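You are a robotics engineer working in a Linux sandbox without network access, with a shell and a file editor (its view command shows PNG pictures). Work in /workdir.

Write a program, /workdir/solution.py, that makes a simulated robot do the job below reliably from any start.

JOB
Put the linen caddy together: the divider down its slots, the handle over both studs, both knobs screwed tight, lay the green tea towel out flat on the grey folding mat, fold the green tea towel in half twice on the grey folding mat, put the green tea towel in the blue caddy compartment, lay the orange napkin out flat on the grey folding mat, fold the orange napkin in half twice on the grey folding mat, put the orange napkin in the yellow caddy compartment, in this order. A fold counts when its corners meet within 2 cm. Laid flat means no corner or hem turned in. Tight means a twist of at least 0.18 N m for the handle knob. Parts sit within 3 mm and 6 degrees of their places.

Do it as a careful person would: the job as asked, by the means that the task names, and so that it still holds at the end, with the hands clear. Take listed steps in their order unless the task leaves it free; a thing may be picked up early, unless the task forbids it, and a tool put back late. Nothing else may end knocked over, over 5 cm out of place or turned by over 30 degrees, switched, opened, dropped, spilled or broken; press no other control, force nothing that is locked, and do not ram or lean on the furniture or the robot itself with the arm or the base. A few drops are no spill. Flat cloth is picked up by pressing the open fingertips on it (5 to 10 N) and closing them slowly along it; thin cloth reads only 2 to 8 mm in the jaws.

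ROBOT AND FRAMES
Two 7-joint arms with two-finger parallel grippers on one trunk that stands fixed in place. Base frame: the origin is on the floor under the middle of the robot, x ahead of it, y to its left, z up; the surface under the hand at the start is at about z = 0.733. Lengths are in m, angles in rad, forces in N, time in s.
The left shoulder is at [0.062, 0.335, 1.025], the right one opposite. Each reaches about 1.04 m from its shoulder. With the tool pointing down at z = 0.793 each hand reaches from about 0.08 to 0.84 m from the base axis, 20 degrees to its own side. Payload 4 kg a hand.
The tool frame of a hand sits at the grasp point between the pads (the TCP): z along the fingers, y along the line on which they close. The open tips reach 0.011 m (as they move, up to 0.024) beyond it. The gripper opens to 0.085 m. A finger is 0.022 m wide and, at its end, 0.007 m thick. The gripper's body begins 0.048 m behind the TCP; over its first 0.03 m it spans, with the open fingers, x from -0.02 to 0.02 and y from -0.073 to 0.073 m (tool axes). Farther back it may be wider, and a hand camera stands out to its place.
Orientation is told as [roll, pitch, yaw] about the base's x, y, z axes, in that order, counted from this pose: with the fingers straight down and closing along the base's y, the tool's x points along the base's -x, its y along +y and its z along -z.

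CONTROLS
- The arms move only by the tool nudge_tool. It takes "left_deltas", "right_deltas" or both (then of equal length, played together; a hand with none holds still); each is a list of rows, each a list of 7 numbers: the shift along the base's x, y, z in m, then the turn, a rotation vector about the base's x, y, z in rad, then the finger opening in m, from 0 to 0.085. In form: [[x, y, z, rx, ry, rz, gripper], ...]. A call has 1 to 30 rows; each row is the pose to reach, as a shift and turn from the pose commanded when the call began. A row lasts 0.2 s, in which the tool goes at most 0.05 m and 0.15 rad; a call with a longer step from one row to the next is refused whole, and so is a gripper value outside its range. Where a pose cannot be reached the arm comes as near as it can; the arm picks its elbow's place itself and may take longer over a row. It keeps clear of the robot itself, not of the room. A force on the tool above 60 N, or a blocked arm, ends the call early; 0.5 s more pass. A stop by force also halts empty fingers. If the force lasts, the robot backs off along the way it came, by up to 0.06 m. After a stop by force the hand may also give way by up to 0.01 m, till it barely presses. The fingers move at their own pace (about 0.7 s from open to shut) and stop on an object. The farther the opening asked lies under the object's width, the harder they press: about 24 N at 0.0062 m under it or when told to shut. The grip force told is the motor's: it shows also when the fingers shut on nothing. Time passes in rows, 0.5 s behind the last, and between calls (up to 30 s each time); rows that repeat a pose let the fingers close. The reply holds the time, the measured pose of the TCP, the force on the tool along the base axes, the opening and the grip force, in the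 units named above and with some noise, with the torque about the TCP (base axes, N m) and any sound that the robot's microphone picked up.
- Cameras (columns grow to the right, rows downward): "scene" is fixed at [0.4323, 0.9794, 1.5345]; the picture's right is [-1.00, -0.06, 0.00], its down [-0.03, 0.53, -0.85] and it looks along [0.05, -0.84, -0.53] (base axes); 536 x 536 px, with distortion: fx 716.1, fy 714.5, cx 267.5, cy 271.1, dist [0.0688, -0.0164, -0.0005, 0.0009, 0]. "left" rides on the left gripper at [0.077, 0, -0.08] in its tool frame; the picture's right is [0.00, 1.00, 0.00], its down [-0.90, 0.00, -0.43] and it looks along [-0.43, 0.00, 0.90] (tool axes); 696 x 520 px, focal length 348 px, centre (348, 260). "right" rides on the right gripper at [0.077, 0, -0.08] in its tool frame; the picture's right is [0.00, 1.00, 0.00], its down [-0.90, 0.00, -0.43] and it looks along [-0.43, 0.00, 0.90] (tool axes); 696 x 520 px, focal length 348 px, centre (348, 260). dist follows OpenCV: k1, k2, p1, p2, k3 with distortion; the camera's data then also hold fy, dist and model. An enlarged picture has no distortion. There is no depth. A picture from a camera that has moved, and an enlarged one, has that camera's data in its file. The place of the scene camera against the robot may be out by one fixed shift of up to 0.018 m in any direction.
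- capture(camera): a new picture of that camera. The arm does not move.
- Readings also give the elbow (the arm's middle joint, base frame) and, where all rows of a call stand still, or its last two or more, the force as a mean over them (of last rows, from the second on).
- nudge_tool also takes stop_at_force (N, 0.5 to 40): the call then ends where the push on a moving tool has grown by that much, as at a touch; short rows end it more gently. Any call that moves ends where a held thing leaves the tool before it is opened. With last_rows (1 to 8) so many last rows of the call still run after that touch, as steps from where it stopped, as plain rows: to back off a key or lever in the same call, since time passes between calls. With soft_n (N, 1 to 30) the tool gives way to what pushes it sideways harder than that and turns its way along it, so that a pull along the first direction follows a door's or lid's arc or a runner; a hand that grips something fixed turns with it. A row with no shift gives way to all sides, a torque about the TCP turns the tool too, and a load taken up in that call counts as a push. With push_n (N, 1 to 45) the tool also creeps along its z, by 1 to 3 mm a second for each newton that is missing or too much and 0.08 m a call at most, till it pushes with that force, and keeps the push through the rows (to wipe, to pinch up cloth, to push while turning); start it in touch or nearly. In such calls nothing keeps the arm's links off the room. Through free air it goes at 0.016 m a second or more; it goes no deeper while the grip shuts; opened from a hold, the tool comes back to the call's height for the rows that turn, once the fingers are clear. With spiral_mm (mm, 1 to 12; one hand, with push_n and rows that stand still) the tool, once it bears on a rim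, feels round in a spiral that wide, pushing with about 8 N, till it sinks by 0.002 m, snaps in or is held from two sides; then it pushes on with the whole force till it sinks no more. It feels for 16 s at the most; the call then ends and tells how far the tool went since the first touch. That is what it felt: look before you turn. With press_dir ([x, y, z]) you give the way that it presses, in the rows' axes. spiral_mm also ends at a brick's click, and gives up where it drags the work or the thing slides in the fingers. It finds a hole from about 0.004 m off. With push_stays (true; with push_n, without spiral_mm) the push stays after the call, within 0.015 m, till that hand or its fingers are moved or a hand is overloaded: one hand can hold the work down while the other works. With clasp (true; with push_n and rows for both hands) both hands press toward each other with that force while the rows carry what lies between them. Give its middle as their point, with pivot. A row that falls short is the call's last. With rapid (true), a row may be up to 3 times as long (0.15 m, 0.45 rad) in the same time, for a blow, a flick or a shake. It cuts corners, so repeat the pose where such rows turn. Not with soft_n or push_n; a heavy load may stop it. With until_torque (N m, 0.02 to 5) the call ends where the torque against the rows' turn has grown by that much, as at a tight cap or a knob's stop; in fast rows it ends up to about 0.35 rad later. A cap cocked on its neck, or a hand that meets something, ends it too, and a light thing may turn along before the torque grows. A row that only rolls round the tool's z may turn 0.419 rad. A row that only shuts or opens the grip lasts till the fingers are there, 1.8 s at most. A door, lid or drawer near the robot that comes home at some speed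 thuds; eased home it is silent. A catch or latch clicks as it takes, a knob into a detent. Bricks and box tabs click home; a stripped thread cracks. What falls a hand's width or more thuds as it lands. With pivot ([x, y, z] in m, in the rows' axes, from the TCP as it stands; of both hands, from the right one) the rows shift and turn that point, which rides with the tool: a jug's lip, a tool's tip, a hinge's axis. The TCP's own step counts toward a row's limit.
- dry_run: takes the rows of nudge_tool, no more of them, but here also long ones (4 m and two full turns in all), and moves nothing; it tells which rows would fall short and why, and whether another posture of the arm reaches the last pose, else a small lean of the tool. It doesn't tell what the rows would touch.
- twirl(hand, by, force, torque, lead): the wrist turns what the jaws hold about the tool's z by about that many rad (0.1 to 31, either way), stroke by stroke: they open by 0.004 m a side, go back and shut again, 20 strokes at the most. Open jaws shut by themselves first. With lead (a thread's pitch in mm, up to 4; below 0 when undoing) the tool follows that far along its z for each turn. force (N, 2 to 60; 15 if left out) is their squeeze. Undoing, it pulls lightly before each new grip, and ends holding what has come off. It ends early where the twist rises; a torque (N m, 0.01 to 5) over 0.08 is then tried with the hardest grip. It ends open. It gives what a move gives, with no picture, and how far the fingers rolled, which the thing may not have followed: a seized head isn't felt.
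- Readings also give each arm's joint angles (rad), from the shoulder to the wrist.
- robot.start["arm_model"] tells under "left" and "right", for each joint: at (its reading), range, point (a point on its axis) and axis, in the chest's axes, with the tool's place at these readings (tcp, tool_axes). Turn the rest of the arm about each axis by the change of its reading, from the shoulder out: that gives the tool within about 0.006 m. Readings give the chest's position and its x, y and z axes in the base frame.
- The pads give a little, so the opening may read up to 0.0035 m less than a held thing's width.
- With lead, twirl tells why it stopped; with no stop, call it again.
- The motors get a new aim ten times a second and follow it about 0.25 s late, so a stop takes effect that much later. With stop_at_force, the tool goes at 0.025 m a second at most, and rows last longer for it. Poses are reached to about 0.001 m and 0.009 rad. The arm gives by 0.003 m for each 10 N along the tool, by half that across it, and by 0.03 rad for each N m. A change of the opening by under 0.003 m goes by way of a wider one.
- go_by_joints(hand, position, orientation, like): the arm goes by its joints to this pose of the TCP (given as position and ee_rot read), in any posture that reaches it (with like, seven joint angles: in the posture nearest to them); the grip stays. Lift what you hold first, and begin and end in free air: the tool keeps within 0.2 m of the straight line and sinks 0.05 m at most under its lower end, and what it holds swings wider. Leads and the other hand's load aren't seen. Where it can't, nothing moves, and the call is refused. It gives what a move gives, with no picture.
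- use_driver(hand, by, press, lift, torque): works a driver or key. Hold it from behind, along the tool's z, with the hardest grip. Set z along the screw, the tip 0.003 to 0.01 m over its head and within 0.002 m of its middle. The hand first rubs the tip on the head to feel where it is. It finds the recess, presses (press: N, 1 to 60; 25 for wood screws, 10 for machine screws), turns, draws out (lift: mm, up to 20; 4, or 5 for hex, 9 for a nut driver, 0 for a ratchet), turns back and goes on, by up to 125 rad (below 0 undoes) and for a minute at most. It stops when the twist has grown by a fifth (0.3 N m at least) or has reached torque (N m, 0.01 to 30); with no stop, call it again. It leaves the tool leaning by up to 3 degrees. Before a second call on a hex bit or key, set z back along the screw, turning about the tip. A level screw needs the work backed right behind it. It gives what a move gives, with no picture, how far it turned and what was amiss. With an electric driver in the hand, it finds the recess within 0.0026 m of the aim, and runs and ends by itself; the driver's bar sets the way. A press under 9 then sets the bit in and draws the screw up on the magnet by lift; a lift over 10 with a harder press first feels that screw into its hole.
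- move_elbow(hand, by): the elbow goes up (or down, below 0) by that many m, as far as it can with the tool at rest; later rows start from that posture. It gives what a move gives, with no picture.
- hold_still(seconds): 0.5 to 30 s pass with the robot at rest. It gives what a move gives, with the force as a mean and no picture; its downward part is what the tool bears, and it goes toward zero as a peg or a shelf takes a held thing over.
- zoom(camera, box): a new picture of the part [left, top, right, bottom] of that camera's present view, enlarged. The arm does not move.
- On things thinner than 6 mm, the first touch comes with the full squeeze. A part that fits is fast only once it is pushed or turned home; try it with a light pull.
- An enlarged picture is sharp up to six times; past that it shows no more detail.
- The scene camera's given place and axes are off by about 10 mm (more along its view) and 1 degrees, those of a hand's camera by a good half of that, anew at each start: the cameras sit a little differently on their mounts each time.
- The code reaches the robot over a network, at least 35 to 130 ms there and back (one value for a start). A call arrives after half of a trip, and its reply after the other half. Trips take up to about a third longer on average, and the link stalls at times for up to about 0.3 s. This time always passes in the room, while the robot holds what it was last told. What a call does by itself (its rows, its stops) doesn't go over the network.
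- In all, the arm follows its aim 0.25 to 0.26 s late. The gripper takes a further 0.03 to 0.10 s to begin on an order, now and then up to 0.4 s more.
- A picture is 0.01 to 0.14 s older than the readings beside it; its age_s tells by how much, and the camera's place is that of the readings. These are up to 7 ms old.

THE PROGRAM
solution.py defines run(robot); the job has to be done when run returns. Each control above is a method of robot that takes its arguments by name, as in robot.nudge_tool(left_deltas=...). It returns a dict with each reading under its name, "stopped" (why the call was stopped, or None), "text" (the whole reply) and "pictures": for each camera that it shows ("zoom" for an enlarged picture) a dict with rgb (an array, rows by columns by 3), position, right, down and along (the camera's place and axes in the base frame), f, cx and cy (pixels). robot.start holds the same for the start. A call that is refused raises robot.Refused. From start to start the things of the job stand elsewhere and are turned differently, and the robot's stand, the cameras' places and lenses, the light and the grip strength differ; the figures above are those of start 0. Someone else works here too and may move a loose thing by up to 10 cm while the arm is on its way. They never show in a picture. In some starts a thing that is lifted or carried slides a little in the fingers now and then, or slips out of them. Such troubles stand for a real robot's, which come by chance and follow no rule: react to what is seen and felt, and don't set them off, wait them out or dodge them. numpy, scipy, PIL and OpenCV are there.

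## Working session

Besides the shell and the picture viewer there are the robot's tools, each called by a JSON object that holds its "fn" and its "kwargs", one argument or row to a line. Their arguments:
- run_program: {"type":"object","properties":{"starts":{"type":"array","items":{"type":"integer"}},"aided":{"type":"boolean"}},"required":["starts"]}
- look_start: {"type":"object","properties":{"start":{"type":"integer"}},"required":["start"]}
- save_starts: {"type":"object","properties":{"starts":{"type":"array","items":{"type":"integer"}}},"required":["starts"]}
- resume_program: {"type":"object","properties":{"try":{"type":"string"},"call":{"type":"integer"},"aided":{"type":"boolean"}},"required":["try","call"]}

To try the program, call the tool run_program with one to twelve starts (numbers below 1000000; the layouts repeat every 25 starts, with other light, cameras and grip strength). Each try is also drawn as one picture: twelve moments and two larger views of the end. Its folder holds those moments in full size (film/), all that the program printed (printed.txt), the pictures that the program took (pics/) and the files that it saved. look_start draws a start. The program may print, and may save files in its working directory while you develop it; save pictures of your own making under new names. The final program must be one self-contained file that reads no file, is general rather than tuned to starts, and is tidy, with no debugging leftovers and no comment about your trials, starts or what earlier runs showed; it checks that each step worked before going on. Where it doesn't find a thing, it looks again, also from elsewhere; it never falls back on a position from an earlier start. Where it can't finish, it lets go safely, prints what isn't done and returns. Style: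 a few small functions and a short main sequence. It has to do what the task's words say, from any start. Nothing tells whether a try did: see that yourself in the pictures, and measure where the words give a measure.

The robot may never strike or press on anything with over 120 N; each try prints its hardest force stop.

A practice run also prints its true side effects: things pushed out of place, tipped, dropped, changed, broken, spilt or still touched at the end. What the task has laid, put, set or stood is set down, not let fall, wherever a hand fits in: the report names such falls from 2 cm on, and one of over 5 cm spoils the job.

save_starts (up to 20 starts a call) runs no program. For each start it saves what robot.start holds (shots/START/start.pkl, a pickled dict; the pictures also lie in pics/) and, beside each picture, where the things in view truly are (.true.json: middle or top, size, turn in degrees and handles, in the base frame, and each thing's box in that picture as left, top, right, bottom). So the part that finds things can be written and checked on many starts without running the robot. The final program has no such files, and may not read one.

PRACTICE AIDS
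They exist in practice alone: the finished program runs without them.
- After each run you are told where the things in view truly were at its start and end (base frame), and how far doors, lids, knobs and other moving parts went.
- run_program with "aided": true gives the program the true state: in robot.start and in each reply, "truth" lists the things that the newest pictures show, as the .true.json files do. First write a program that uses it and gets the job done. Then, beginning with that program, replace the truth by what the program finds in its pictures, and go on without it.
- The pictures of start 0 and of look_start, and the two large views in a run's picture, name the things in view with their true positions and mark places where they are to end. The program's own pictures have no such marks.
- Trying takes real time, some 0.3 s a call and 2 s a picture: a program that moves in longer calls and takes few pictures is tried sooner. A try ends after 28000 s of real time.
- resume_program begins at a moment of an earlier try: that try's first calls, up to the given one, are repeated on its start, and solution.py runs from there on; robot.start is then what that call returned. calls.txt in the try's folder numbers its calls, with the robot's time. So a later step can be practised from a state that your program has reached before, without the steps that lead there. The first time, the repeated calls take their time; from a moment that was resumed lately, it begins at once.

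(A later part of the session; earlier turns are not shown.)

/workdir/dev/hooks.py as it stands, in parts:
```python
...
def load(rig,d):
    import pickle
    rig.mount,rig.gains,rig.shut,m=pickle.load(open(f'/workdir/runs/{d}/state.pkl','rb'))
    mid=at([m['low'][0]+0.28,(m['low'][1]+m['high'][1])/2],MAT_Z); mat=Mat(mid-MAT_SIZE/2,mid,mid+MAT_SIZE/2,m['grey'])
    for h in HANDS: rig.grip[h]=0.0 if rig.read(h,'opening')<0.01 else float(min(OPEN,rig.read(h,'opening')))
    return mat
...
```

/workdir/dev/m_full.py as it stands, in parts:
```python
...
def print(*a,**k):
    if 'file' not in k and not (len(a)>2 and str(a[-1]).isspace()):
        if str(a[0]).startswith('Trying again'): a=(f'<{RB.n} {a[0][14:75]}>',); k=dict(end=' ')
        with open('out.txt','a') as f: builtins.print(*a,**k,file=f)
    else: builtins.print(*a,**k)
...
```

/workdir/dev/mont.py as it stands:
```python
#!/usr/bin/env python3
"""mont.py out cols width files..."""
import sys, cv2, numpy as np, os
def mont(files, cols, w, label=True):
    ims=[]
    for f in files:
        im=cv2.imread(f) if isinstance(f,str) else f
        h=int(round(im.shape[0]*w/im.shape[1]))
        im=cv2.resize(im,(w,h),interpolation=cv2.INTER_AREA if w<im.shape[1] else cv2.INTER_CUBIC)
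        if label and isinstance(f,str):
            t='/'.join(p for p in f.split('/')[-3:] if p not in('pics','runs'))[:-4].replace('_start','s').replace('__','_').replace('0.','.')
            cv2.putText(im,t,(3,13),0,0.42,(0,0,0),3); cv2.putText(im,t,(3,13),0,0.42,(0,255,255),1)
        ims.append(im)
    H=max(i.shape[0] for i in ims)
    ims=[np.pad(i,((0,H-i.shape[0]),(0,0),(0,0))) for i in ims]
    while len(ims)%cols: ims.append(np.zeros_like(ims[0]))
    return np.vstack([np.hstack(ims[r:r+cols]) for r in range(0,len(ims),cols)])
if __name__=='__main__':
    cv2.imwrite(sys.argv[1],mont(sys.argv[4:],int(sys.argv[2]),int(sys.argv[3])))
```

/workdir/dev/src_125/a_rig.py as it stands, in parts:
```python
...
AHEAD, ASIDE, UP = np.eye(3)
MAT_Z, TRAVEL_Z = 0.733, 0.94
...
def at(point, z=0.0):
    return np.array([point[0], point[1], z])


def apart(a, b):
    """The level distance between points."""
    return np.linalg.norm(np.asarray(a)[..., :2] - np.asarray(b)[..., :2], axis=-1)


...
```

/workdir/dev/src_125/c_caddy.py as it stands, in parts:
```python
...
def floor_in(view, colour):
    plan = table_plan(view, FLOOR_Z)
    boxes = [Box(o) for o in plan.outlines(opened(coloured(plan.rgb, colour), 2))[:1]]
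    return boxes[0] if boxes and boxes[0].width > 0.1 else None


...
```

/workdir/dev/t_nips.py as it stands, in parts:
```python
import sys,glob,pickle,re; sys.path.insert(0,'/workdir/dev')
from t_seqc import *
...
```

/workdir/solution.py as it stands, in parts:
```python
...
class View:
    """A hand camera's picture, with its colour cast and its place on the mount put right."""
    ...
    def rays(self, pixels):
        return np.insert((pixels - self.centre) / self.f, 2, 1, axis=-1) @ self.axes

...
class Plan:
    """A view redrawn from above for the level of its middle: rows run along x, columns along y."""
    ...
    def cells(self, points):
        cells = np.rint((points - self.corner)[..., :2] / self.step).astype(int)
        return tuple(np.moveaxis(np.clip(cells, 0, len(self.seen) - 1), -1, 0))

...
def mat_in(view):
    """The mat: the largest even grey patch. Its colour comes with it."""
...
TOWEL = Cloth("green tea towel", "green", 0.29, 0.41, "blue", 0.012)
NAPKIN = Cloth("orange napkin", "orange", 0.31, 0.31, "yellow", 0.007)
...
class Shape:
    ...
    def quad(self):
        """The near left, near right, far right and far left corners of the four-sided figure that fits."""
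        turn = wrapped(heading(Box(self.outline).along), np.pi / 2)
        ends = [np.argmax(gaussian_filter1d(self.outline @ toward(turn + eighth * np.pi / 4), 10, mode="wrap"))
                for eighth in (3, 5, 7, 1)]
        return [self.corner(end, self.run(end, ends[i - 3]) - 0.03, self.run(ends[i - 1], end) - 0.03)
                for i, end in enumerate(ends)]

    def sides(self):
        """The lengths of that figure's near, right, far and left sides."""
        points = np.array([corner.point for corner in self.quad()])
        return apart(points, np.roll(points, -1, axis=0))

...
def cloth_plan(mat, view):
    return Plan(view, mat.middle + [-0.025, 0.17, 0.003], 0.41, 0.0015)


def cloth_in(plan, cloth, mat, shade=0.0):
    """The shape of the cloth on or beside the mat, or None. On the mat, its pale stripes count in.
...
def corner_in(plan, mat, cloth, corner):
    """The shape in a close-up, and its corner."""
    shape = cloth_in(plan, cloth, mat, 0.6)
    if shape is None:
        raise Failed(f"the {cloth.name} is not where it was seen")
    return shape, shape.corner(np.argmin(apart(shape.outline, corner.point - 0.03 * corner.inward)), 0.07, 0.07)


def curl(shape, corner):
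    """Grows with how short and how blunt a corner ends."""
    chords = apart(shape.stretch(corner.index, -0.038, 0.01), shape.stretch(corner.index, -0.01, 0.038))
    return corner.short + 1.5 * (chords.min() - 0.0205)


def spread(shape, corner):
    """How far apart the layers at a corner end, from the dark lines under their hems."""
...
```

View /workdir/view/a.png

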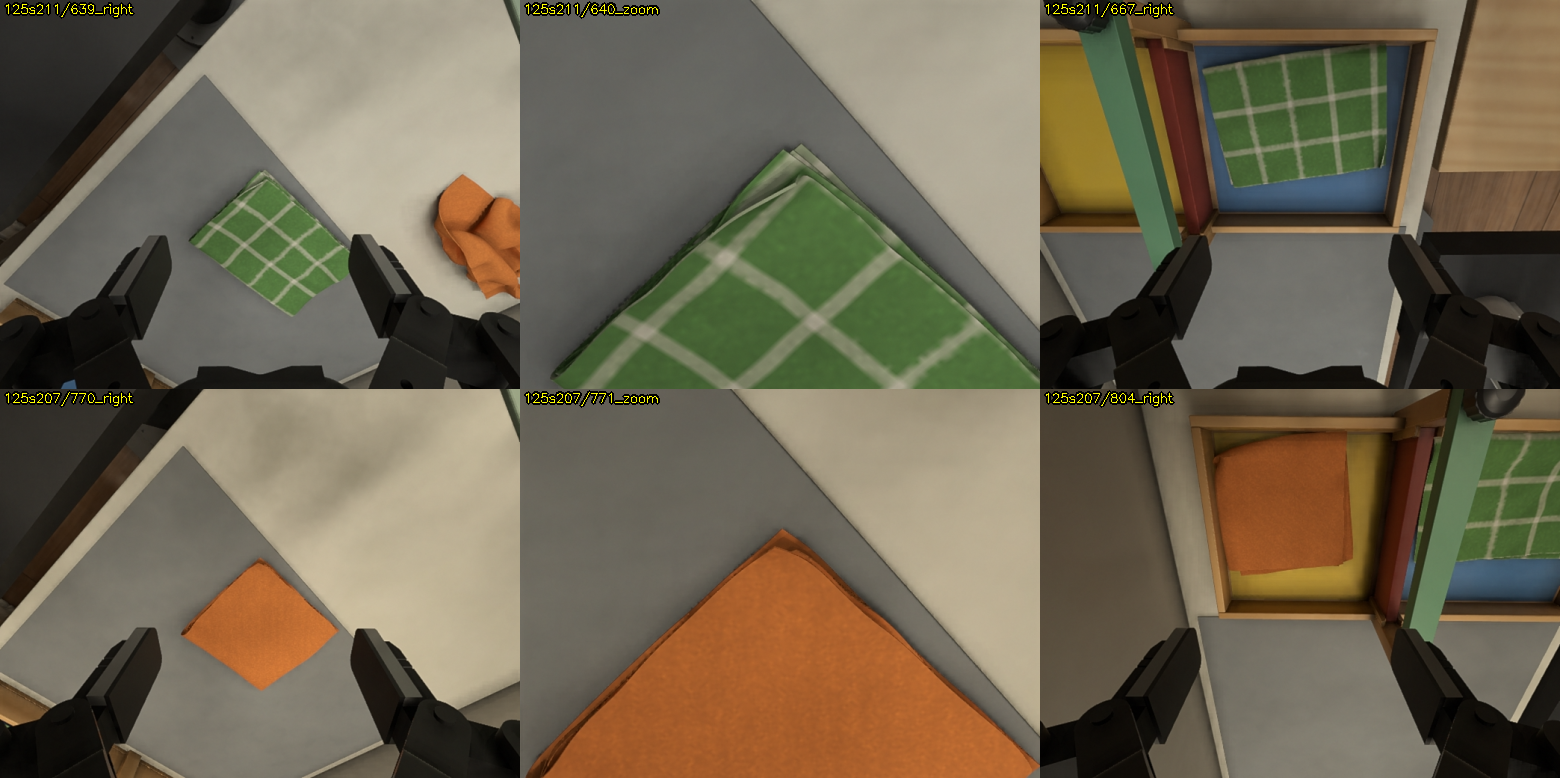

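```bash
cd /workdir && cat src/a_rig.py src/b_see.py; sed -n 1,12p dev/t_cal.py
```

```text
"""Puts the linen caddy together, then lays out, folds and stows the tea towel and the napkin."""
from collections import namedtuple
from itertools import permutations, product

import cv2
import numpy as np
from scipy.ndimage import binary_fill_holes, gaussian_filter1d, maximum_filter1d
from scipy.optimize import least_squares
from scipy.spatial.distance import cdist
from scipy.spatial.transform import Rotation

LEFT, RIGHT = HANDS = "left", "right"
OTHER = {LEFT: RIGHT, RIGHT: LEFT}
SIDE = {LEFT: 1, RIGHT: -1}
SHOULDER = {h: np.array([0.06, 0.33 * SIDE[h], 1.025]) for h in HANDS}
CAMERA_OUT = {LEFT: 1.5 * np.pi, RIGHT: 0.5 * np.pi}  # the yaws that turn each camera away from the other hand
UPPER_ARM, FOREARM, WRIST_TO_TCP, WRIST_NEAREST, WRIST_FARTHEST = 0.42, 0.314, 0.31, 0.27, 0.722
FINGERS_DOWN = np.diag([-1.0, 1.0, -1.0])
CAMERA_PLACE, CAMERA_AXES = np.array([0.077, 0, -0.08]), np.array([[0, 1, 0], [-0.9, 0, -0.43], [-0.43, 0, 0.9]])
# Balls (x, y, z, radius in the tool frame) that cover the hand with its cameras.
HULL = np.array([[0.08, 0, -0.085, 0.025], [0.07, 0.03, -0.15, 0.028], [0.07, -0.03, -0.15, 0.028],
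                 [-0.05, 0.015, -0.13, 0.032], [-0.05, -0.015, -0.13, 0.032], [0, 0.045, -0.06, 0.025],
                 [0, -0.045, -0.06, 0.025], [0, 0, -0.12, 0.048], [0, 0, -0.22, 0.05], [0, 0, -0.31, 0.06],
                 [0, 0.02, 0.005, 0.014], [0, -0.02, 0.005, 0.014]])
OPEN, TIP = 0.085, 0.023
AHEAD, ASIDE, UP = np.eye(3)
MAT_Z, TRAVEL_Z = 0.733, 0.94


class Failed(Exception):
    """A step that did not work."""


def unit(v):
    return np.asarray(v, float) / (np.linalg.norm(v) + 1e-12)


def heading(v):
    return np.arctan2(v[1], v[0])


def wrapped(angle, period=2 * np.pi):
    return (angle + period / 2) % period - period / 2


def toward(angle):
    return np.array([np.cos(angle), np.sin(angle), 0.0])


def at(point, z=0.0):
    return np.array([point[0], point[1], z])


def apart(a, b):
    """The level distance between points."""
    return np.linalg.norm(np.asarray(a)[..., :2] - np.asarray(b)[..., :2], axis=-1)


def between(points, low, high):
    return np.all((points > low)[..., :2] & (points < high)[..., :2], axis=-1)


def retry(times, step, *args):
    for left in reversed(range(times)):
        try:
            return step(*args)
        except Failed as trouble:
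            if not left:
                raise
            print(f"Trying again: {trouble}.")


# ---------------------------------------------------------------- moving

def pose(point, yaw, lean=(0, 0)):
    """x, y, z, the yaw, and the angles by which the fingers point off the vertical toward x and y."""
    return np.array([*point[:3], yaw, lean[0], lean[1]], float)


def shifted(p, by):
    return np.r_[p[:3] + by, p[3:]]


def level(p, z):
    return shifted(p, UP * (z - p[2]))


def axes_of(p):
    return (Rotation.from_rotvec([p[5], -p[4], 0]) * Rotation.from_rotvec([0, 0, p[3]])).as_matrix() @ FINGERS_DOWN


def tip_reach(opening):
    """How far the fingertips reach beyond the TCP."""
    return TIP - 0.012 * (opening / OPEN) ** 3


def on_one_tip(point, yaw, lean, opening, side=1):
    """The pose that has the tip of the finger on this side at the point."""
    p = pose(point, yaw, lean)
    return shifted(p, -axes_of(p) @ [0, side * opening / 2, tip_reach(opening)])


def drawn_back(p, by):
    return shifted(p, -by * axes_of(p)[:, 2])


def hull_of(p):
    return p[:3] + HULL[:, :3] @ axes_of(p).T


def wrist_of(p):
    return p[:3] - WRIST_TO_TCP * axes_of(p)[:, 2]


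def arm_of(hand, p):
    """Points along the arm, with its elbow up."""
    out = wrist_of(p) - SHOULDER[hand]
    along = min((out @ out + UPPER_ARM ** 2 - FOREARM ** 2) / (2 * np.linalg.norm(out)), UPPER_ARM)
    elbow = along * unit(out) + np.sqrt(UPPER_ARM ** 2 - along ** 2) * unit(UP - out * out[2] / (out @ out))
    return SHOULDER[hand] + np.linspace([0 * out, elbow, out], [elbow, out, out + 0.15 * axes_of(p)[:, 2]], 8).reshape(-1, 3)


def gap(left, right):
    """The room between the hands, and between the arms, at these poses."""
    return min((cdist(hull_of(left), hull_of(right)) - HULL[:, 3:] - HULL[:, 3]).min(),
               cdist(arm_of(LEFT, left), arm_of(RIGHT, right)).min() - 0.135)


def reaches(hand, p):
    return WRIST_NEAREST < np.linalg.norm(wrist_of(p) - SHOULDER[hand]) < WRIST_FARTHEST


def reaching(hand, point, yaw, lean=(0, 0), way=None, offset=(0, 0, 0)):
    """The pose that has the point at this offset in the tool frame and leans no more than the arm's reach asks."""
    way = unit((point[:3] - SHOULDER[hand])[:2] if way is None else way[:2])
    for more in [*sorted(np.arange(-1.2, 1.2, 0.02), key=abs), 0]:
        p = pose(point, yaw, np.asarray(lean)[:2] + more * way)
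        p = shifted(p, -axes_of(p) @ offset)
        if reaches(hand, p):
            break
    return p


def wrist_yaw(hand, point, yaw, prefer=np.pi, period=np.pi):
    """Of the yaws a period apart, the one that the wrist allows there and that is nearest the preferred one."""
    low = heading(point[:2] - SHOULDER[hand][:2]) + 0.3
    options = np.arange(low + (yaw - low) % period, low + 2 * np.pi - 0.6, period)
    return options[np.argmin(np.abs(options - prefer))] if len(options) else low


def bent_back(hand, yaw):
    """A pose in free air with the fingers pointing outward, the only way that the wrist bends back and straightens."""
    outward = toward(-0.75 * SIDE[hand])
    return pose(at(SHOULDER[hand] + 0.6 * outward, 0.96), yaw, outward)


class Rig:
    """The robot with its newest readings and its cameras' corrections, moved by absolute poses."""

    def __init__(self, robot):
        self.robot, self.last = robot, robot.start
        self.grip = dict.fromkeys(HANDS, OPEN)
        self.shut = dict.fromkeys(HANDS, 0.0)
        self.mount = dict.fromkeys(HANDS, np.zeros(6))
        self.gains = dict.fromkeys(HANDS, np.ones(3))

    def call(self, name, **args):
        try:
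            self.last = getattr(self.robot, name)(**args)
        except self.robot.Refused as refusal:
            raise Failed(f"the robot refused a move ({refusal})") from refusal
        return self.last

    def read(self, hand, what):
        return np.array(self.last[f"{hand}_{what}"])

    def pose(self, hand):
        point = self.read(hand, "position")
        turn = Rotation.from_euler("xyz", self.read(hand, "ee_rot"))
        fingers = turn.apply(-UP)
        lean = unit(fingers[:2]) * np.arccos(np.clip(-fingers[2], -1, 1))
        yaw = (Rotation.from_rotvec([-lean[1], lean[0], 0]) * turn).as_rotvec()[2]
        about = heading(point - SHOULDER[hand]) + np.pi - SIDE[hand] * sum(self.read(hand, "joint angles")[4::2])
        return pose(point, yaw + 2 * np.pi * np.round((about - yaw) / (2 * np.pi)), lean)

    def move(self, paths, grip=None, speed=0.22, **options):
        """Takes each hand through its poses, the hands in step. True if nothing stopped it."""
        paths = {h: np.vstack([self.pose(h), p]) for h, p in paths.items()}
        steps = np.array([np.diff(p, axis=0) for p in paths.values()])
        turns = np.abs(steps[..., 3]) + np.linalg.norm(steps[..., 4:], axis=-1)
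        rows = np.maximum(np.linalg.norm(steps[..., :3], axis=-1) / (0.2 * speed), turns / 0.14).max(axis=0)
        knots = np.r_[0, np.cumsum(rows + 1e-6)]
        times = np.linspace(0, knots[-1], int(np.ceil(knots[-1])) + 1)
        paths = {h: np.column_stack([np.interp(times, knots, c) for c in p.T]) for h, p in paths.items()}
        if grip is not None:
            self.grip.update(dict.fromkeys(paths, grip))
        for first in range(0, len(times) - 1, 30):
            deltas = {f"{h}_deltas": [self.row(p[first], q, self.grip[h]) for q in p[first + 1:first + 31]]
                      for h, p in paths.items()}
            if self.call("nudge_tool", **deltas, **options)["stopped"]:
                return False
        return True

    @staticmethod
    def row(start, end, opening):
        turn = Rotation.from_matrix(axes_of(end) @ axes_of(start).T).as_rotvec()
        return [float(v) for v in (*(end - start)[:3], *turn, opening)]

    def go(self, paths, grip=None, speed=0.22):
        if not self.move(paths, grip, speed):
            raise Failed(f"a move was cut short ({self.last['stopped']})")

    def travel(self, targets, grip=None, clear=TRAVEL_Z):
        """Up to a clear height, across, and down."""
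        def over(hand, p):
            return reaching(hand, at(p, max(p[2], clear)), p[3], p[4:])
        self.go({h: [over(h, self.pose(h)), over(h, p), p] for h, p in targets.items()}, grip)

    def settle(self, hand, target):
        for _ in range(3):
            error = self.pose(hand) - target
            if np.linalg.norm(error[:2]) < 0.0006 and np.abs(error[2:] * [8, 1, 1, 1]).max() < 0.008:
                return
            self.go({hand: target})

    def lower(self, hand, z, force, speed=0.025):
        """Straight down till the hand bears on something; the height at which it ends."""
        self.move({hand: level(self.pose(hand), z)}, speed=speed, stop_at_force=force)
        return self.pose(hand)[2]

    def drag(self, hand, by, turn=0.0):
        """Presses lightly on what the fingertips touch, takes it along, and lifts off."""
        self.move({hand: self.pose(hand) + np.r_[at(by), turn, 0, 0]}, speed=0.08, push_n=3)
        self.go({hand: drawn_back(self.pose(hand), 0.05)})

    def release(self, hands, opening=0.045, back=0.06):
        self.fingers(hands, opening)
        self.go({hand: drawn_back(self.pose(hand), back) for hand in hands})

    def fingers(self, hands, opening):
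        self.grip.update(dict.fromkeys(hands, opening))
        self.call("nudge_tool", **{f"{h}_deltas": [[0.0] * 6 + [float(opening)]] for h in hands})

    def width(self, hand):
        return self.read(hand, "opening") - self.shut[hand]

    def swing(self, hand, p):
        """Goes by the joints, in free air, and ends in the plain posture: the elbow up and the wrist unwound."""
        way = heading(wrist_of(p) - SHOULDER[hand])
        like = [-SIDE[hand] * way, 0.6, 0, 1.7, 0, 0.5, SIDE[hand] * (way + np.pi - p[3])]
        self.call("go_by_joints", hand=hand, position=p[:3].tolist(), like=[float(q) for q in like],
                  orientation=Rotation.from_matrix(axes_of(p) @ FINGERS_DOWN).as_euler("xyz").tolist())

    def twisted(self, hand):
        return abs(self.read(hand, "joint angles")[2]) > 1.0

    def park(self, hand):
        rest = pose([0.36, 0.46, 1.12] if hand == LEFT else [0.4, -0.56, 1.05], np.clip(self.pose(hand)[3], 1.2, 5.2))
        if self.read(hand, "joint angles")[5] < 0:
            self.travel({hand: bent_back(hand, rest[3])})
        elif np.linalg.norm(self.pose(hand)[:3] - rest[:3]) > 0.02:
            self.travel({hand: rest})
        if apart(self.pose(hand), rest) > 0.02 or self.twisted(hand):
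            self.swing(hand, rest)

    def view(self, hand):
        return View(self.robot.capture(camera=hand)["pictures"][hand], self.mount[hand], self.gains[hand])

    def enlarge(self, hand, view, point, half):
        """The part of the present view that lies within so much of a point, enlarged."""
        radius = view.f * half / ((point - view.eye) @ view.axes[2])
        middle = np.clip(view.pixels(point), radius, np.array(view.rgb.shape[1::-1]) - radius)
        picture = self.robot.zoom(camera=hand, box=[int(v) for v in (*middle - radius, *middle + radius)])["pictures"]["zoom"]
        return View(picture, self.mount[hand], self.gains[hand])

    def look(self, hand, point, height, yaw, slant=0.23):
        """A picture from this height over the point; with no slant, from straight above it."""
        yaw = wrist_yaw(hand, point, yaw, period=2 * np.pi)
        offset = CAMERA_PLACE + self.mount[hand][:3] @ CAMERA_AXES + [-slant * height, 0, height]
        self.travel({hand: reaching(hand, point, yaw, offset=offset)}, OPEN)
        return self.view(hand)


# ---------------------------------------------------------------- seeing

# Hue from and to (a full circle is 180), and the least saturation.
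COLOURS = {"red": (-8, 7, 95), "orange": (7, 15, 140), "yellow": (19, 29, 130), "green": (36, 58, 70),
           "mint": (59, 85, 38), "blue": (97, 115, 65)}


def disc(radius):
    return cv2.getStructuringElement(cv2.MORPH_ELLIPSE, (2 * radius + 1,) * 2)


def shrunk(mask, radius):
    return cv2.erode(mask.astype(np.uint8), disc(radius)) > 0


def opened(mask, radius):
    return cv2.morphologyEx(mask.astype(np.uint8), cv2.MORPH_OPEN, disc(radius)) > 0


def closed(mask, radius):
    return cv2.morphologyEx(mask.astype(np.uint8), cv2.MORPH_CLOSE, disc(radius)) > 0


def coloured(rgb, colour):
    low, high, saturation = COLOURS[colour]
    hsv = cv2.cvtColor(rgb, cv2.COLOR_RGB2HSV)
    return ((hsv[..., 0] / 2 - low) % 180 <= high - low) & (hsv[..., 1] * 255 > saturation) & (hsv[..., 2] > 18)


class View:
    """A hand camera's picture, with its colour cast and its place on the mount put right."""

    def __init__(self, picture, mount, gains):
        self.picture = picture
        self.rgb = cv2.GaussianBlur((picture["rgb"] * gains).astype(np.float32), (0, 0), 0.8)
        self.f, self.centre = picture["f"], np.array([picture["cx"], picture["cy"]]) - 0.5
        self.remount(mount)

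    def remount(self, mount):
        axes = np.array([self.picture[k] for k in ("right", "down", "along")])
        self.eye = self.picture["position"] + mount[:3] @ axes
        self.axes = Rotation.from_rotvec(mount[3:]).as_matrix() @ axes
        return self

    def pixels(self, points):
        local = (points - self.eye) @ self.axes.T
        return self.centre + self.f * local[..., :2] / np.maximum(local[..., 2:], 1e-3)

    def rays(self, pixels):
        return np.insert((pixels - self.centre) / self.f, 2, 1, axis=-1) @ self.axes

    def unhidden(self):
        """Where the picture is not taken up by the hand's own fingers."""
        dark = self.rgb.max(axis=2) < 0.45 * np.median(self.rgb.max(axis=2)[:300])
        dark[:300] = False
        labels = cv2.connectedComponents(closed(dark, 4).astype(np.uint8))[1]
        fingers = np.isin(labels, labels[-1][dark[-1]])
        return cv2.dilate(fingers.astype(np.uint8), disc(5)) == 0


class Plan:
    """A view redrawn from above for the level of its middle: rows run along x, columns along y."""

    def __init__(self, view, middle, half, step=0.001):
        self.step, self.corner = step, middle - [half, half, 0]
        self.grid = self.points(np.moveaxis(np.indices((int(2 * half / step) + 1,) * 2), 0, -1))
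        pixels = view.pixels(self.grid).astype(np.float32)
        self.rgb = cv2.remap(view.rgb, pixels, None, cv2.INTER_LINEAR)
        self.seen = cv2.remap(view.unhidden().astype(np.float32), pixels, None, cv2.INTER_LINEAR) > 0.99

    def points(self, cells):
        return self.corner + np.insert(np.asarray(cells) * self.step, 2, 0, axis=-1)

    def cells(self, points):
        cells = np.rint((points - self.corner)[..., :2] / self.step).astype(int)
        return tuple(np.moveaxis(np.clip(cells, 0, len(self.seen) - 1), -1, 0))

    def outlines(self, mask):
        """The outlines of a mask's patches, the largest first."""
        found = cv2.findContours(mask.astype(np.uint8), cv2.RETR_EXTERNAL, cv2.CHAIN_APPROX_NONE)[0]
        return [self.points(c[:, 0, ::-1]) for c in sorted(found, key=cv2.contourArea, reverse=True) if len(c) > 20]


class Box:
    """The smallest rectangle round level points: its middle, length, width and the way along its length."""

    def __init__(self, points):
        (x, y), size, degrees = cv2.minAreaRect(np.float32(points[:, :2] * 1000))
        self.middle = np.array([x / 1000, y / 1000, points[0, 2]])
        self.width, self.length = np.sort(size) / 1000
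        self.along = toward(np.radians(degrees + 90 * (size[1] > size[0])))


def spot(view, near, radius, within, by_colour=False):
    """The middle of the round spot near a point that stands out most from an even surround, or None."""
    step = radius / 10
    plan = Plan(view, near, within + 2 * radius, step)
    shade = np.log(plan.rgb + 15)
    shade -= 0.9 * by_colour * shade.mean(axis=2, keepdims=True)
    reach = np.hypot(*np.indices((41, 41)) - 20)
    core, ring = (np.float32(k / k.sum()) for k in (reach <= 10, (reach > 14) & (reach <= 19)))
    inside, around = cv2.filter2D(shade, -1, core), cv2.filter2D(shade, -1, ring)
    uneven = np.sqrt(np.abs(cv2.filter2D(shade ** 2, -1, ring) - around ** 2).sum(axis=2))
    score = (np.linalg.norm(inside - around, axis=2) - 2 * uneven)[20:-20, 20:-20]
    row, column = np.unravel_index(score.argmax(), score.shape)
    window = np.s_[row:row + 41, column:column + 41]
    if score.max() < 0.05 or not plan.seen[window].all():
        return None
    contrast = (shade[window] - around[row + 20, column + 20]) @ (inside - around)[row + 20, column + 20]
    outlines = plan.outlines((contrast > 0.55 * np.median(contrast[core > 0])) & (reach < 16))
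    return Box(outlines[0]).middle + [row * step, column * step, 0] if outlines else None


def fit_mount(views, sightings, marks):
    """The shift and turn of a camera on its mount that make its sightings (view, mark, pixel) of marks agree."""
    def misses(guess):
        places = np.c_[guess[6:].reshape(-1, 2), marks[:, 2]]
        seen = [views[v].remount(guess[:6]).pixels(places[m]) - pixel for v, m, pixel in sightings]
        return np.r_[np.ravel(seen), guess[:3] / 0.02, guess[3:6] / 0.04]
    fit = least_squares(misses, np.r_[np.zeros(6), marks[:, :2].ravel()], loss="soft_l1", f_scale=0.5, x_scale=0.001)
    return fit.x[:6], np.percentile(np.abs(fit.fun), 80)
import sys,json,glob; sys.path.insert(0,'/workdir')
from solution import *
np.set_printoptions(precision=4,suppress=True,linewidth=200)
def pic(f):
    j=json.load(open(f[:-4]+'.json')); j['rgb']=cv2.imread(f)[...,::-1]; return j
if __name__=='__main__':
    fs=[f for f in sorted(glob.glob(f'runs/{sys.argv[1]}/pics/*t.png')) if '/000_' not in f]; k=int(sys.argv[2])
    mat=mat_in(View(pic(fs[0]),np.zeros(6),np.ones(3))); g=125/mat.grey
    v=[View(pic(f),np.zeros(6),g) for f in fs[1+6*k:7+6*k]]
    box=part_in(table_plan(v[0],HANDLE.top),HANDLE,mat,mat.middle); print(box.middle,box.length,box.width,box.along)
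    marks = np.array([box.middle + box.along * STUD_SPAN * end for end in (-0.5, 0.5)]); S=[]
    for i,w in enumerate(v[1:]):
```

```bash
cd /workdir && cat > dev/u_lib.py <<'E'
import sys,json,glob,os; sys.path.insert(0,'/workdir'); sys.path.insert(0,'/workdir/dev')
from solution import *
from mont import mont
np.set_printoptions(precision=3,suppress=True,linewidth=200)
def pic(f):
    j=json.load(open(f[:-4]+'.json')); j['rgb']=cv2.imread(f)[...,::-1]; return j
def pics(d):
    return sorted((f for f in glob.glob(d+'/pics/*.png') if '/000_' not in f),key=lambda f:int(os.path.basename(f).split('_')[0]))
def setup(fs):
    for f in fs[:4]:
        mat=mat_in(View(pic(f),np.zeros(6),np.ones(3)))
        if mat: return mat,125/mat.grey
def attempts(fs):
    """(index of the flat picture, of the left picture, of the neat zoom or None, of the in-box picture or None)"""
    firstzoom=next(i for i,f in enumerate(fs) if 'zoom' in f)
    return [i for i,f in enumerate(fs) if 'left' in f and i>firstzoom]
def label(im,t):
    im=np.ascontiguousarray(im); cv2.putText(im,t,(3,15),0,0.5,(0,0,0),3); cv2.putText(im,t,(3,15),0,0.5,(0,255,255),1); return im
def centre(v,z):
    r=v.rays(np.array(v.rgb.shape[1::-1])/2); return v.eye+r*(z-v.eye[2])/r[2]
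E
cat > dev/u_neat.py <<'E'
from u_lib import *
ims=[]
for d in sorted(glob.glob(f'/workdir/runs/{sys.argv[1]}_start*')):
    fs=pics(d); mat,g=setup(fs); V=lambda f:View(pic(f),np.zeros(6),g)
    for i in attempts(fs):
        if i+4>=len(fs) or 'zoom' not in fs[i+4]: print(d[-3:],os.path.basename(fs[i]),'no neat zoom'); continue
        pl=cloth_plan(mat,V(fs[i+2]))
        cloth=TOWEL if (s:=cloth_in(pl,TOWEL,mat)) else NAPKIN
        s=cloth_in(pl,cloth,mat); c=s.quad()[0]
        p=Plan(V(fs[i+4]),c.point+0.025*c.inward,0.08,0.0005)
        s2,c2=corner_in(p,mat,cloth,c)
        S=spread(s2,c2)
        print(d[-3:],os.path.basename(fs[i]),cloth.colour,'S%.1f'%(S*1000),'short %.1f curl %.1f'%(c2.short*1000,curl(s2,c2)*1000),s.sides())
        if S<0.0195:
            u=np.clip(np.array(p.cells(c2.point+0.025*c2.inward)),70,250)
            ims.append(label(cv2.resize(np.uint8(p.rgb.clip(0,255))[u[0]-70:u[0]+70,u[1]-70:u[1]+70,::-1],(256,256),interpolation=cv2.INTER_CUBIC),f'{d[-3:]} S{S*1000:.0f}'))
cv2.imwrite('/workdir/view/a.png',mont(ims,6,256))
E
python dev/u_neat.py 125
```

```text
200 782_left.png green S9.7 short 4.3 curl 8.6 [0.148 0.213 0.144 0.203]
200 1834_left.png orange S11.3 short 3.3 curl 6.1 [0.158 0.164 0.158 0.154]
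201 663_left.png green S10.8 short 6.8 curl 7.4 [0.14  0.208 0.134 0.205]
201 962_left.png orange S5.7 short 7.1 curl 11.1 [0.153 0.159 0.153 0.162]
202 389_left.png green S7.9 short 8.9 curl 15.6 [0.147 0.214 0.14  0.197]
202 583_left.png no neat zoom
202 764_left.png no neat zoom
202 926_left.png orange S12.9 short 3.1 curl 3.7 [0.154 0.157 0.155 0.159]
203 935_left.png green S9.2 short 6.7 curl 6.8 [0.159 0.209 0.159 0.201]
203 1217_left.png orange S18.1 short 6.8 curl 10.2 [0.17  0.158 0.172 0.154]
204 472_left.png green S11.6 short 3.6 curl 5.4 [0.144 0.207 0.138 0.197]
204 694_left.png orange S16.6 short 4.6 curl 7.1 [0.152 0.154 0.15  0.155]
204 910_left.png orange S4.5 short 5.1 curl 8.8 [0.159 0.156 0.143 0.156]
205 537_left.png green S16.1 short 3.8 curl 5.7 [0.129 0.201 0.166 0.207]
205 732_left.png orange S0.6 short 1.9 curl 2.6 [0.152 0.154 0.147 0.155]
206 611_left.png green S6.7 short 3.2 curl 4.3 [0.139 0.205 0.143 0.207]
206 954_left.png orange S9.9 short 2.8 curl 3.8 [0.153 0.159 0.156 0.155]
207 373_left.png green S14.1 short 2.9 curl 3.4 [0.146 0.207 0.139 0.201]
207 740_left.png orange S4.4 short -1.2 curl -1.9 [0.156 0.159 0.154 0.156]
208 491_left.png green S7.7 short 7.1 curl 11.0 [0.15  0.219 0.136 0.206]
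208 685_left.png orange S9.0 short 3.1 curl 4.9 [0.158 0.164 0.157 0.163]
209 616_left.png green S8.9 short 4.3 curl 7.2 [0.147 0.211 0.142 0.202]
209 923_left.png orange S38.9 short 8.3 curl 12.2 [0.159 0.159 0.157 0.161]
209 1388_left.png no neat zoom
209 1611_left.png orange S8.4 short 7.5 curl 12.3 [0.152 0.165 0.157 0.156]
210 538_left.png green S14.2 short 2.2 curl 0.4 [0.144 0.211 0.14  0.203]
210 1018_left.png orange S15.0 short -7.3 curl -37.1 [0.155 0.159 0.16  0.165]
211 609_left.png green S17.0 short 4.1 curl 4.9 [0.142 0.203 0.14  0.207]
211 913_left.png orange S12.7 short 5.9 curl 8.8 [0.157 0.156 0.151 0.151]
```

View /workdir/view/a.png

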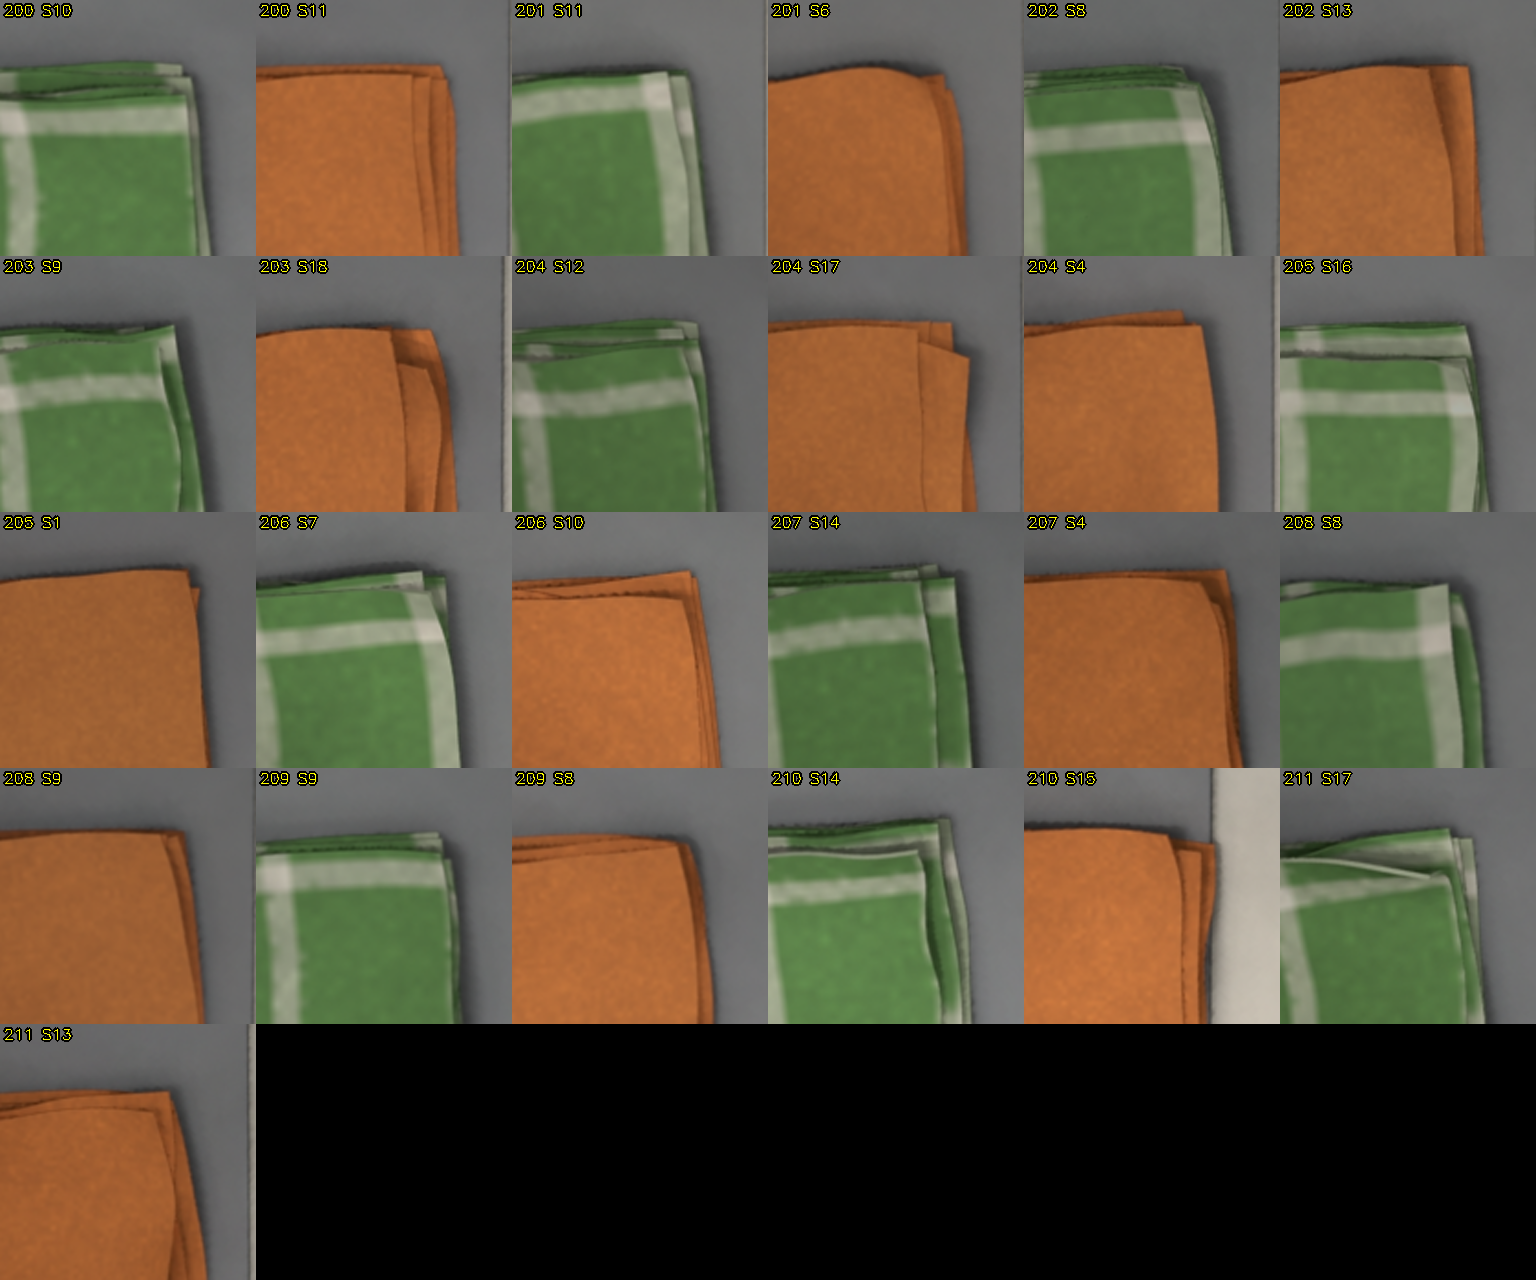

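```bash
cd /workdir && cat > dev/u_box.py <<'E'
from u_lib import *
ims=[]
for d in sorted(glob.glob(f'/workdir/runs/{sys.argv[1]}_start*')):
    fs=pics(d); mat,g=setup(fs); V=lambda f:View(pic(f),np.zeros(6),g)
    for i in attempts(fs):
        if i+7>=len(fs) or 'zoom' not in fs[i+4]: continue
        v=V(fs[i+7])
        if v.eye[1]>mat.low[1]: continue
        cloth=TOWEL if v.eye[0]<mat.middle[0] else NAPKIN
        fl=floor_in(V(fs[i+6]),cloth.floor) or floor_in(V(fs[i+5]),cloth.floor)
        if fl is None:
            cloth=NAPKIN; fl=floor_in(V(fs[i+6]),cloth.floor)
        p=Plan(v,fl.middle+0.006*UP,0.15,0.001)
        ims.append(label(np.uint8(p.rgb.clip(0,255))[...,::-1],f'{d[-3:]} {os.path.basename(fs[i+7])[:4]}'))
cv2.imwrite('/workdir/view/a.png',mont(ims,6,256))
E
python dev/u_box.py 125
```

```text
(no output)
```

View /workdir/view/a.png

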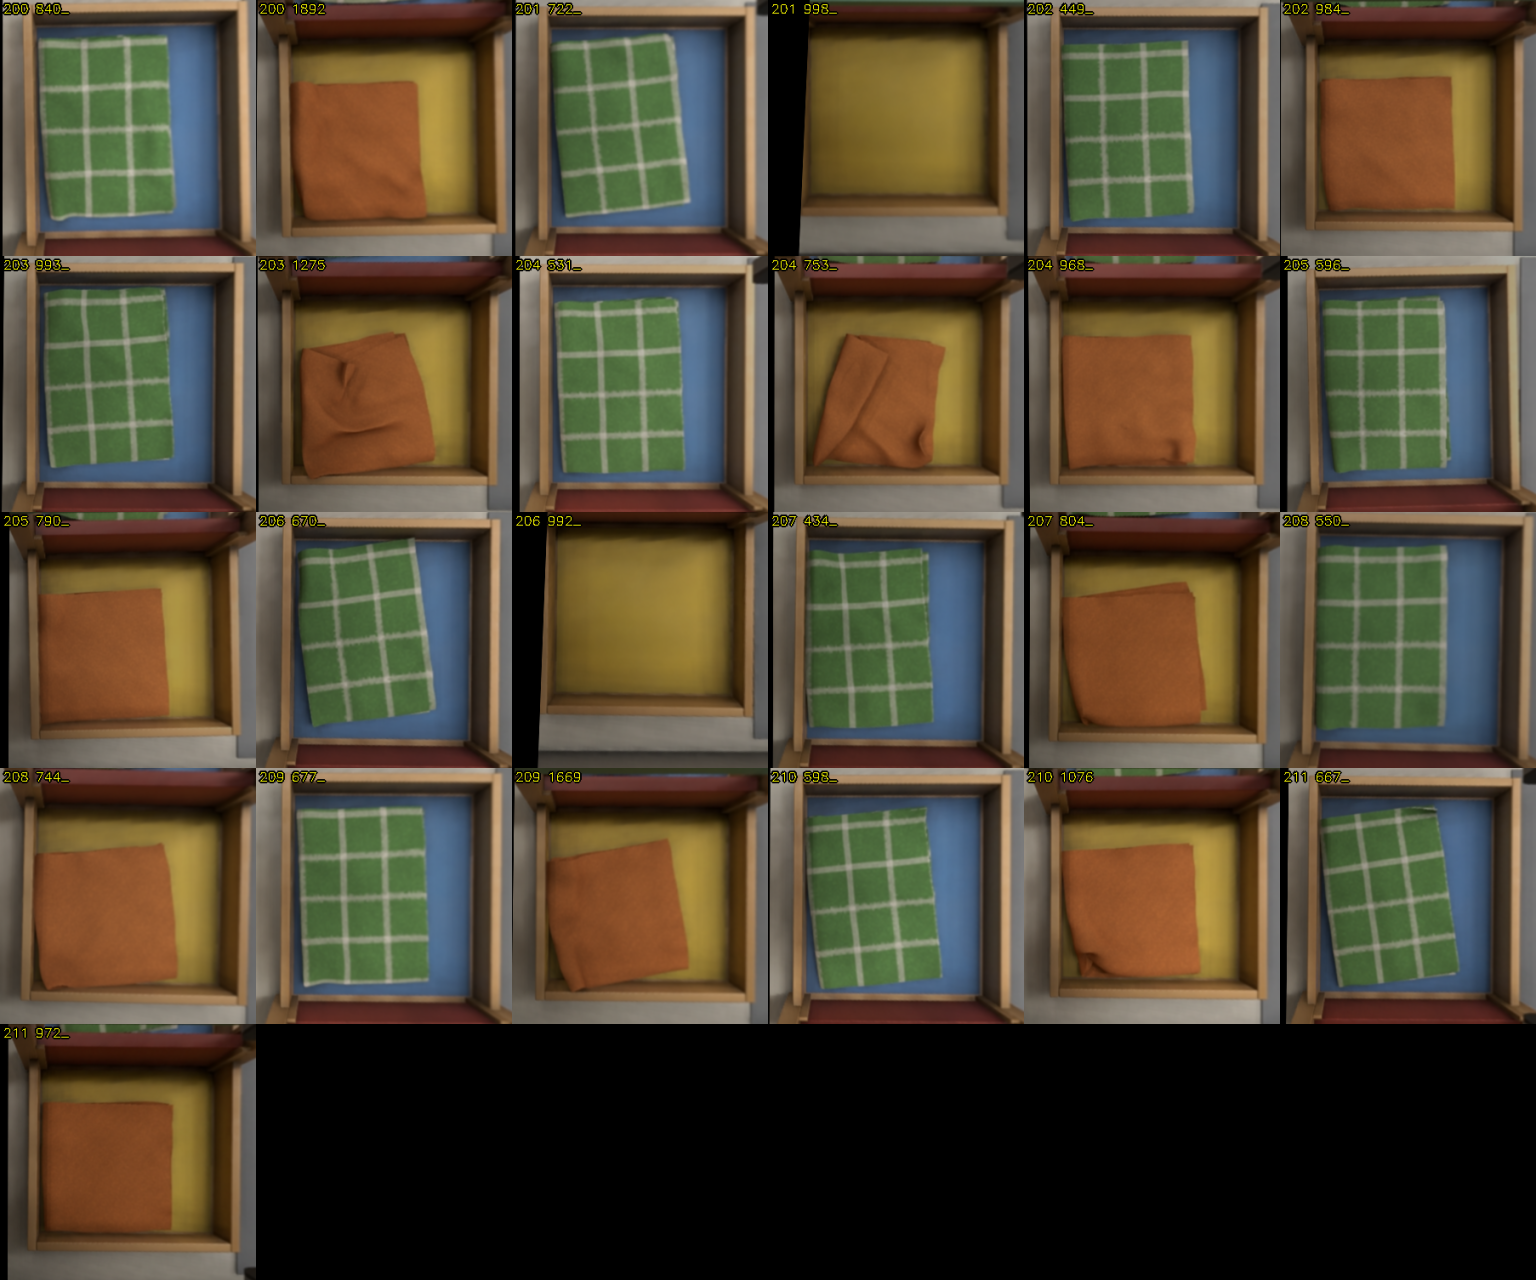

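```bash
cd /workdir && cat > dev/u_flat.py <<'E'
from u_lib import *
ims=[];cs=[]
for d in sorted(glob.glob(f'/workdir/runs/{sys.argv[1]}_start*')):
    fs=pics(d); mat,g=setup(fs); V=lambda f:View(pic(f),np.zeros(6),g)
    last={}
    for i in attempts(fs):
        pl=cloth_plan(mat,V(fs[i-1])); s=cloth_in(pl,TOWEL,mat)
        last[TOWEL if s else NAPKIN]=i
    for cloth,i in last.items():
        v=V(fs[i-1]); s=cloth_in(cloth_plan(mat,v),cloth,mat)
        p=Plan(v,at(s.middle,MAT_Z+0.002),0.24,0.0012)
        ims.append(label(cv2.resize(np.uint8(p.rgb.clip(0,255))[...,::-1],(256,256),interpolation=cv2.INTER_AREA),f'{d[-3:]} {os.path.basename(fs[i-1])[:4]}'))
        zs=[]; j=i-2
        while 'zoom' in fs[j]: zs.append(V(fs[j])); j-=2
        for c in s.quad():
            z=next((z for z in zs if apart(centre(z,MAT_Z),c.point)<0.09),None)
            pp=Plan(z,c.point+0.025*c.inward,0.08,0.0005); s2,c2=corner_in(pp,mat,cloth,c)
            u=np.clip(np.array(pp.cells(c2.point+0.02*c2.inward)),55,265)
            cs.append(label(cv2.resize(np.uint8(pp.rgb.clip(0,255))[u[0]-55:u[0]+55,u[1]-55:u[1]+55,::-1],(128,128)),f'{d[-3:]} k{curl(s2,c2)*1000:.0f}'))
cv2.imwrite('/workdir/view/a.png',mont(ims,6,256)); cv2.imwrite('/workdir/view/b.png',mont(cs,12,128))
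E
python dev/u_flat.py 125
```

```text
(no output)
```

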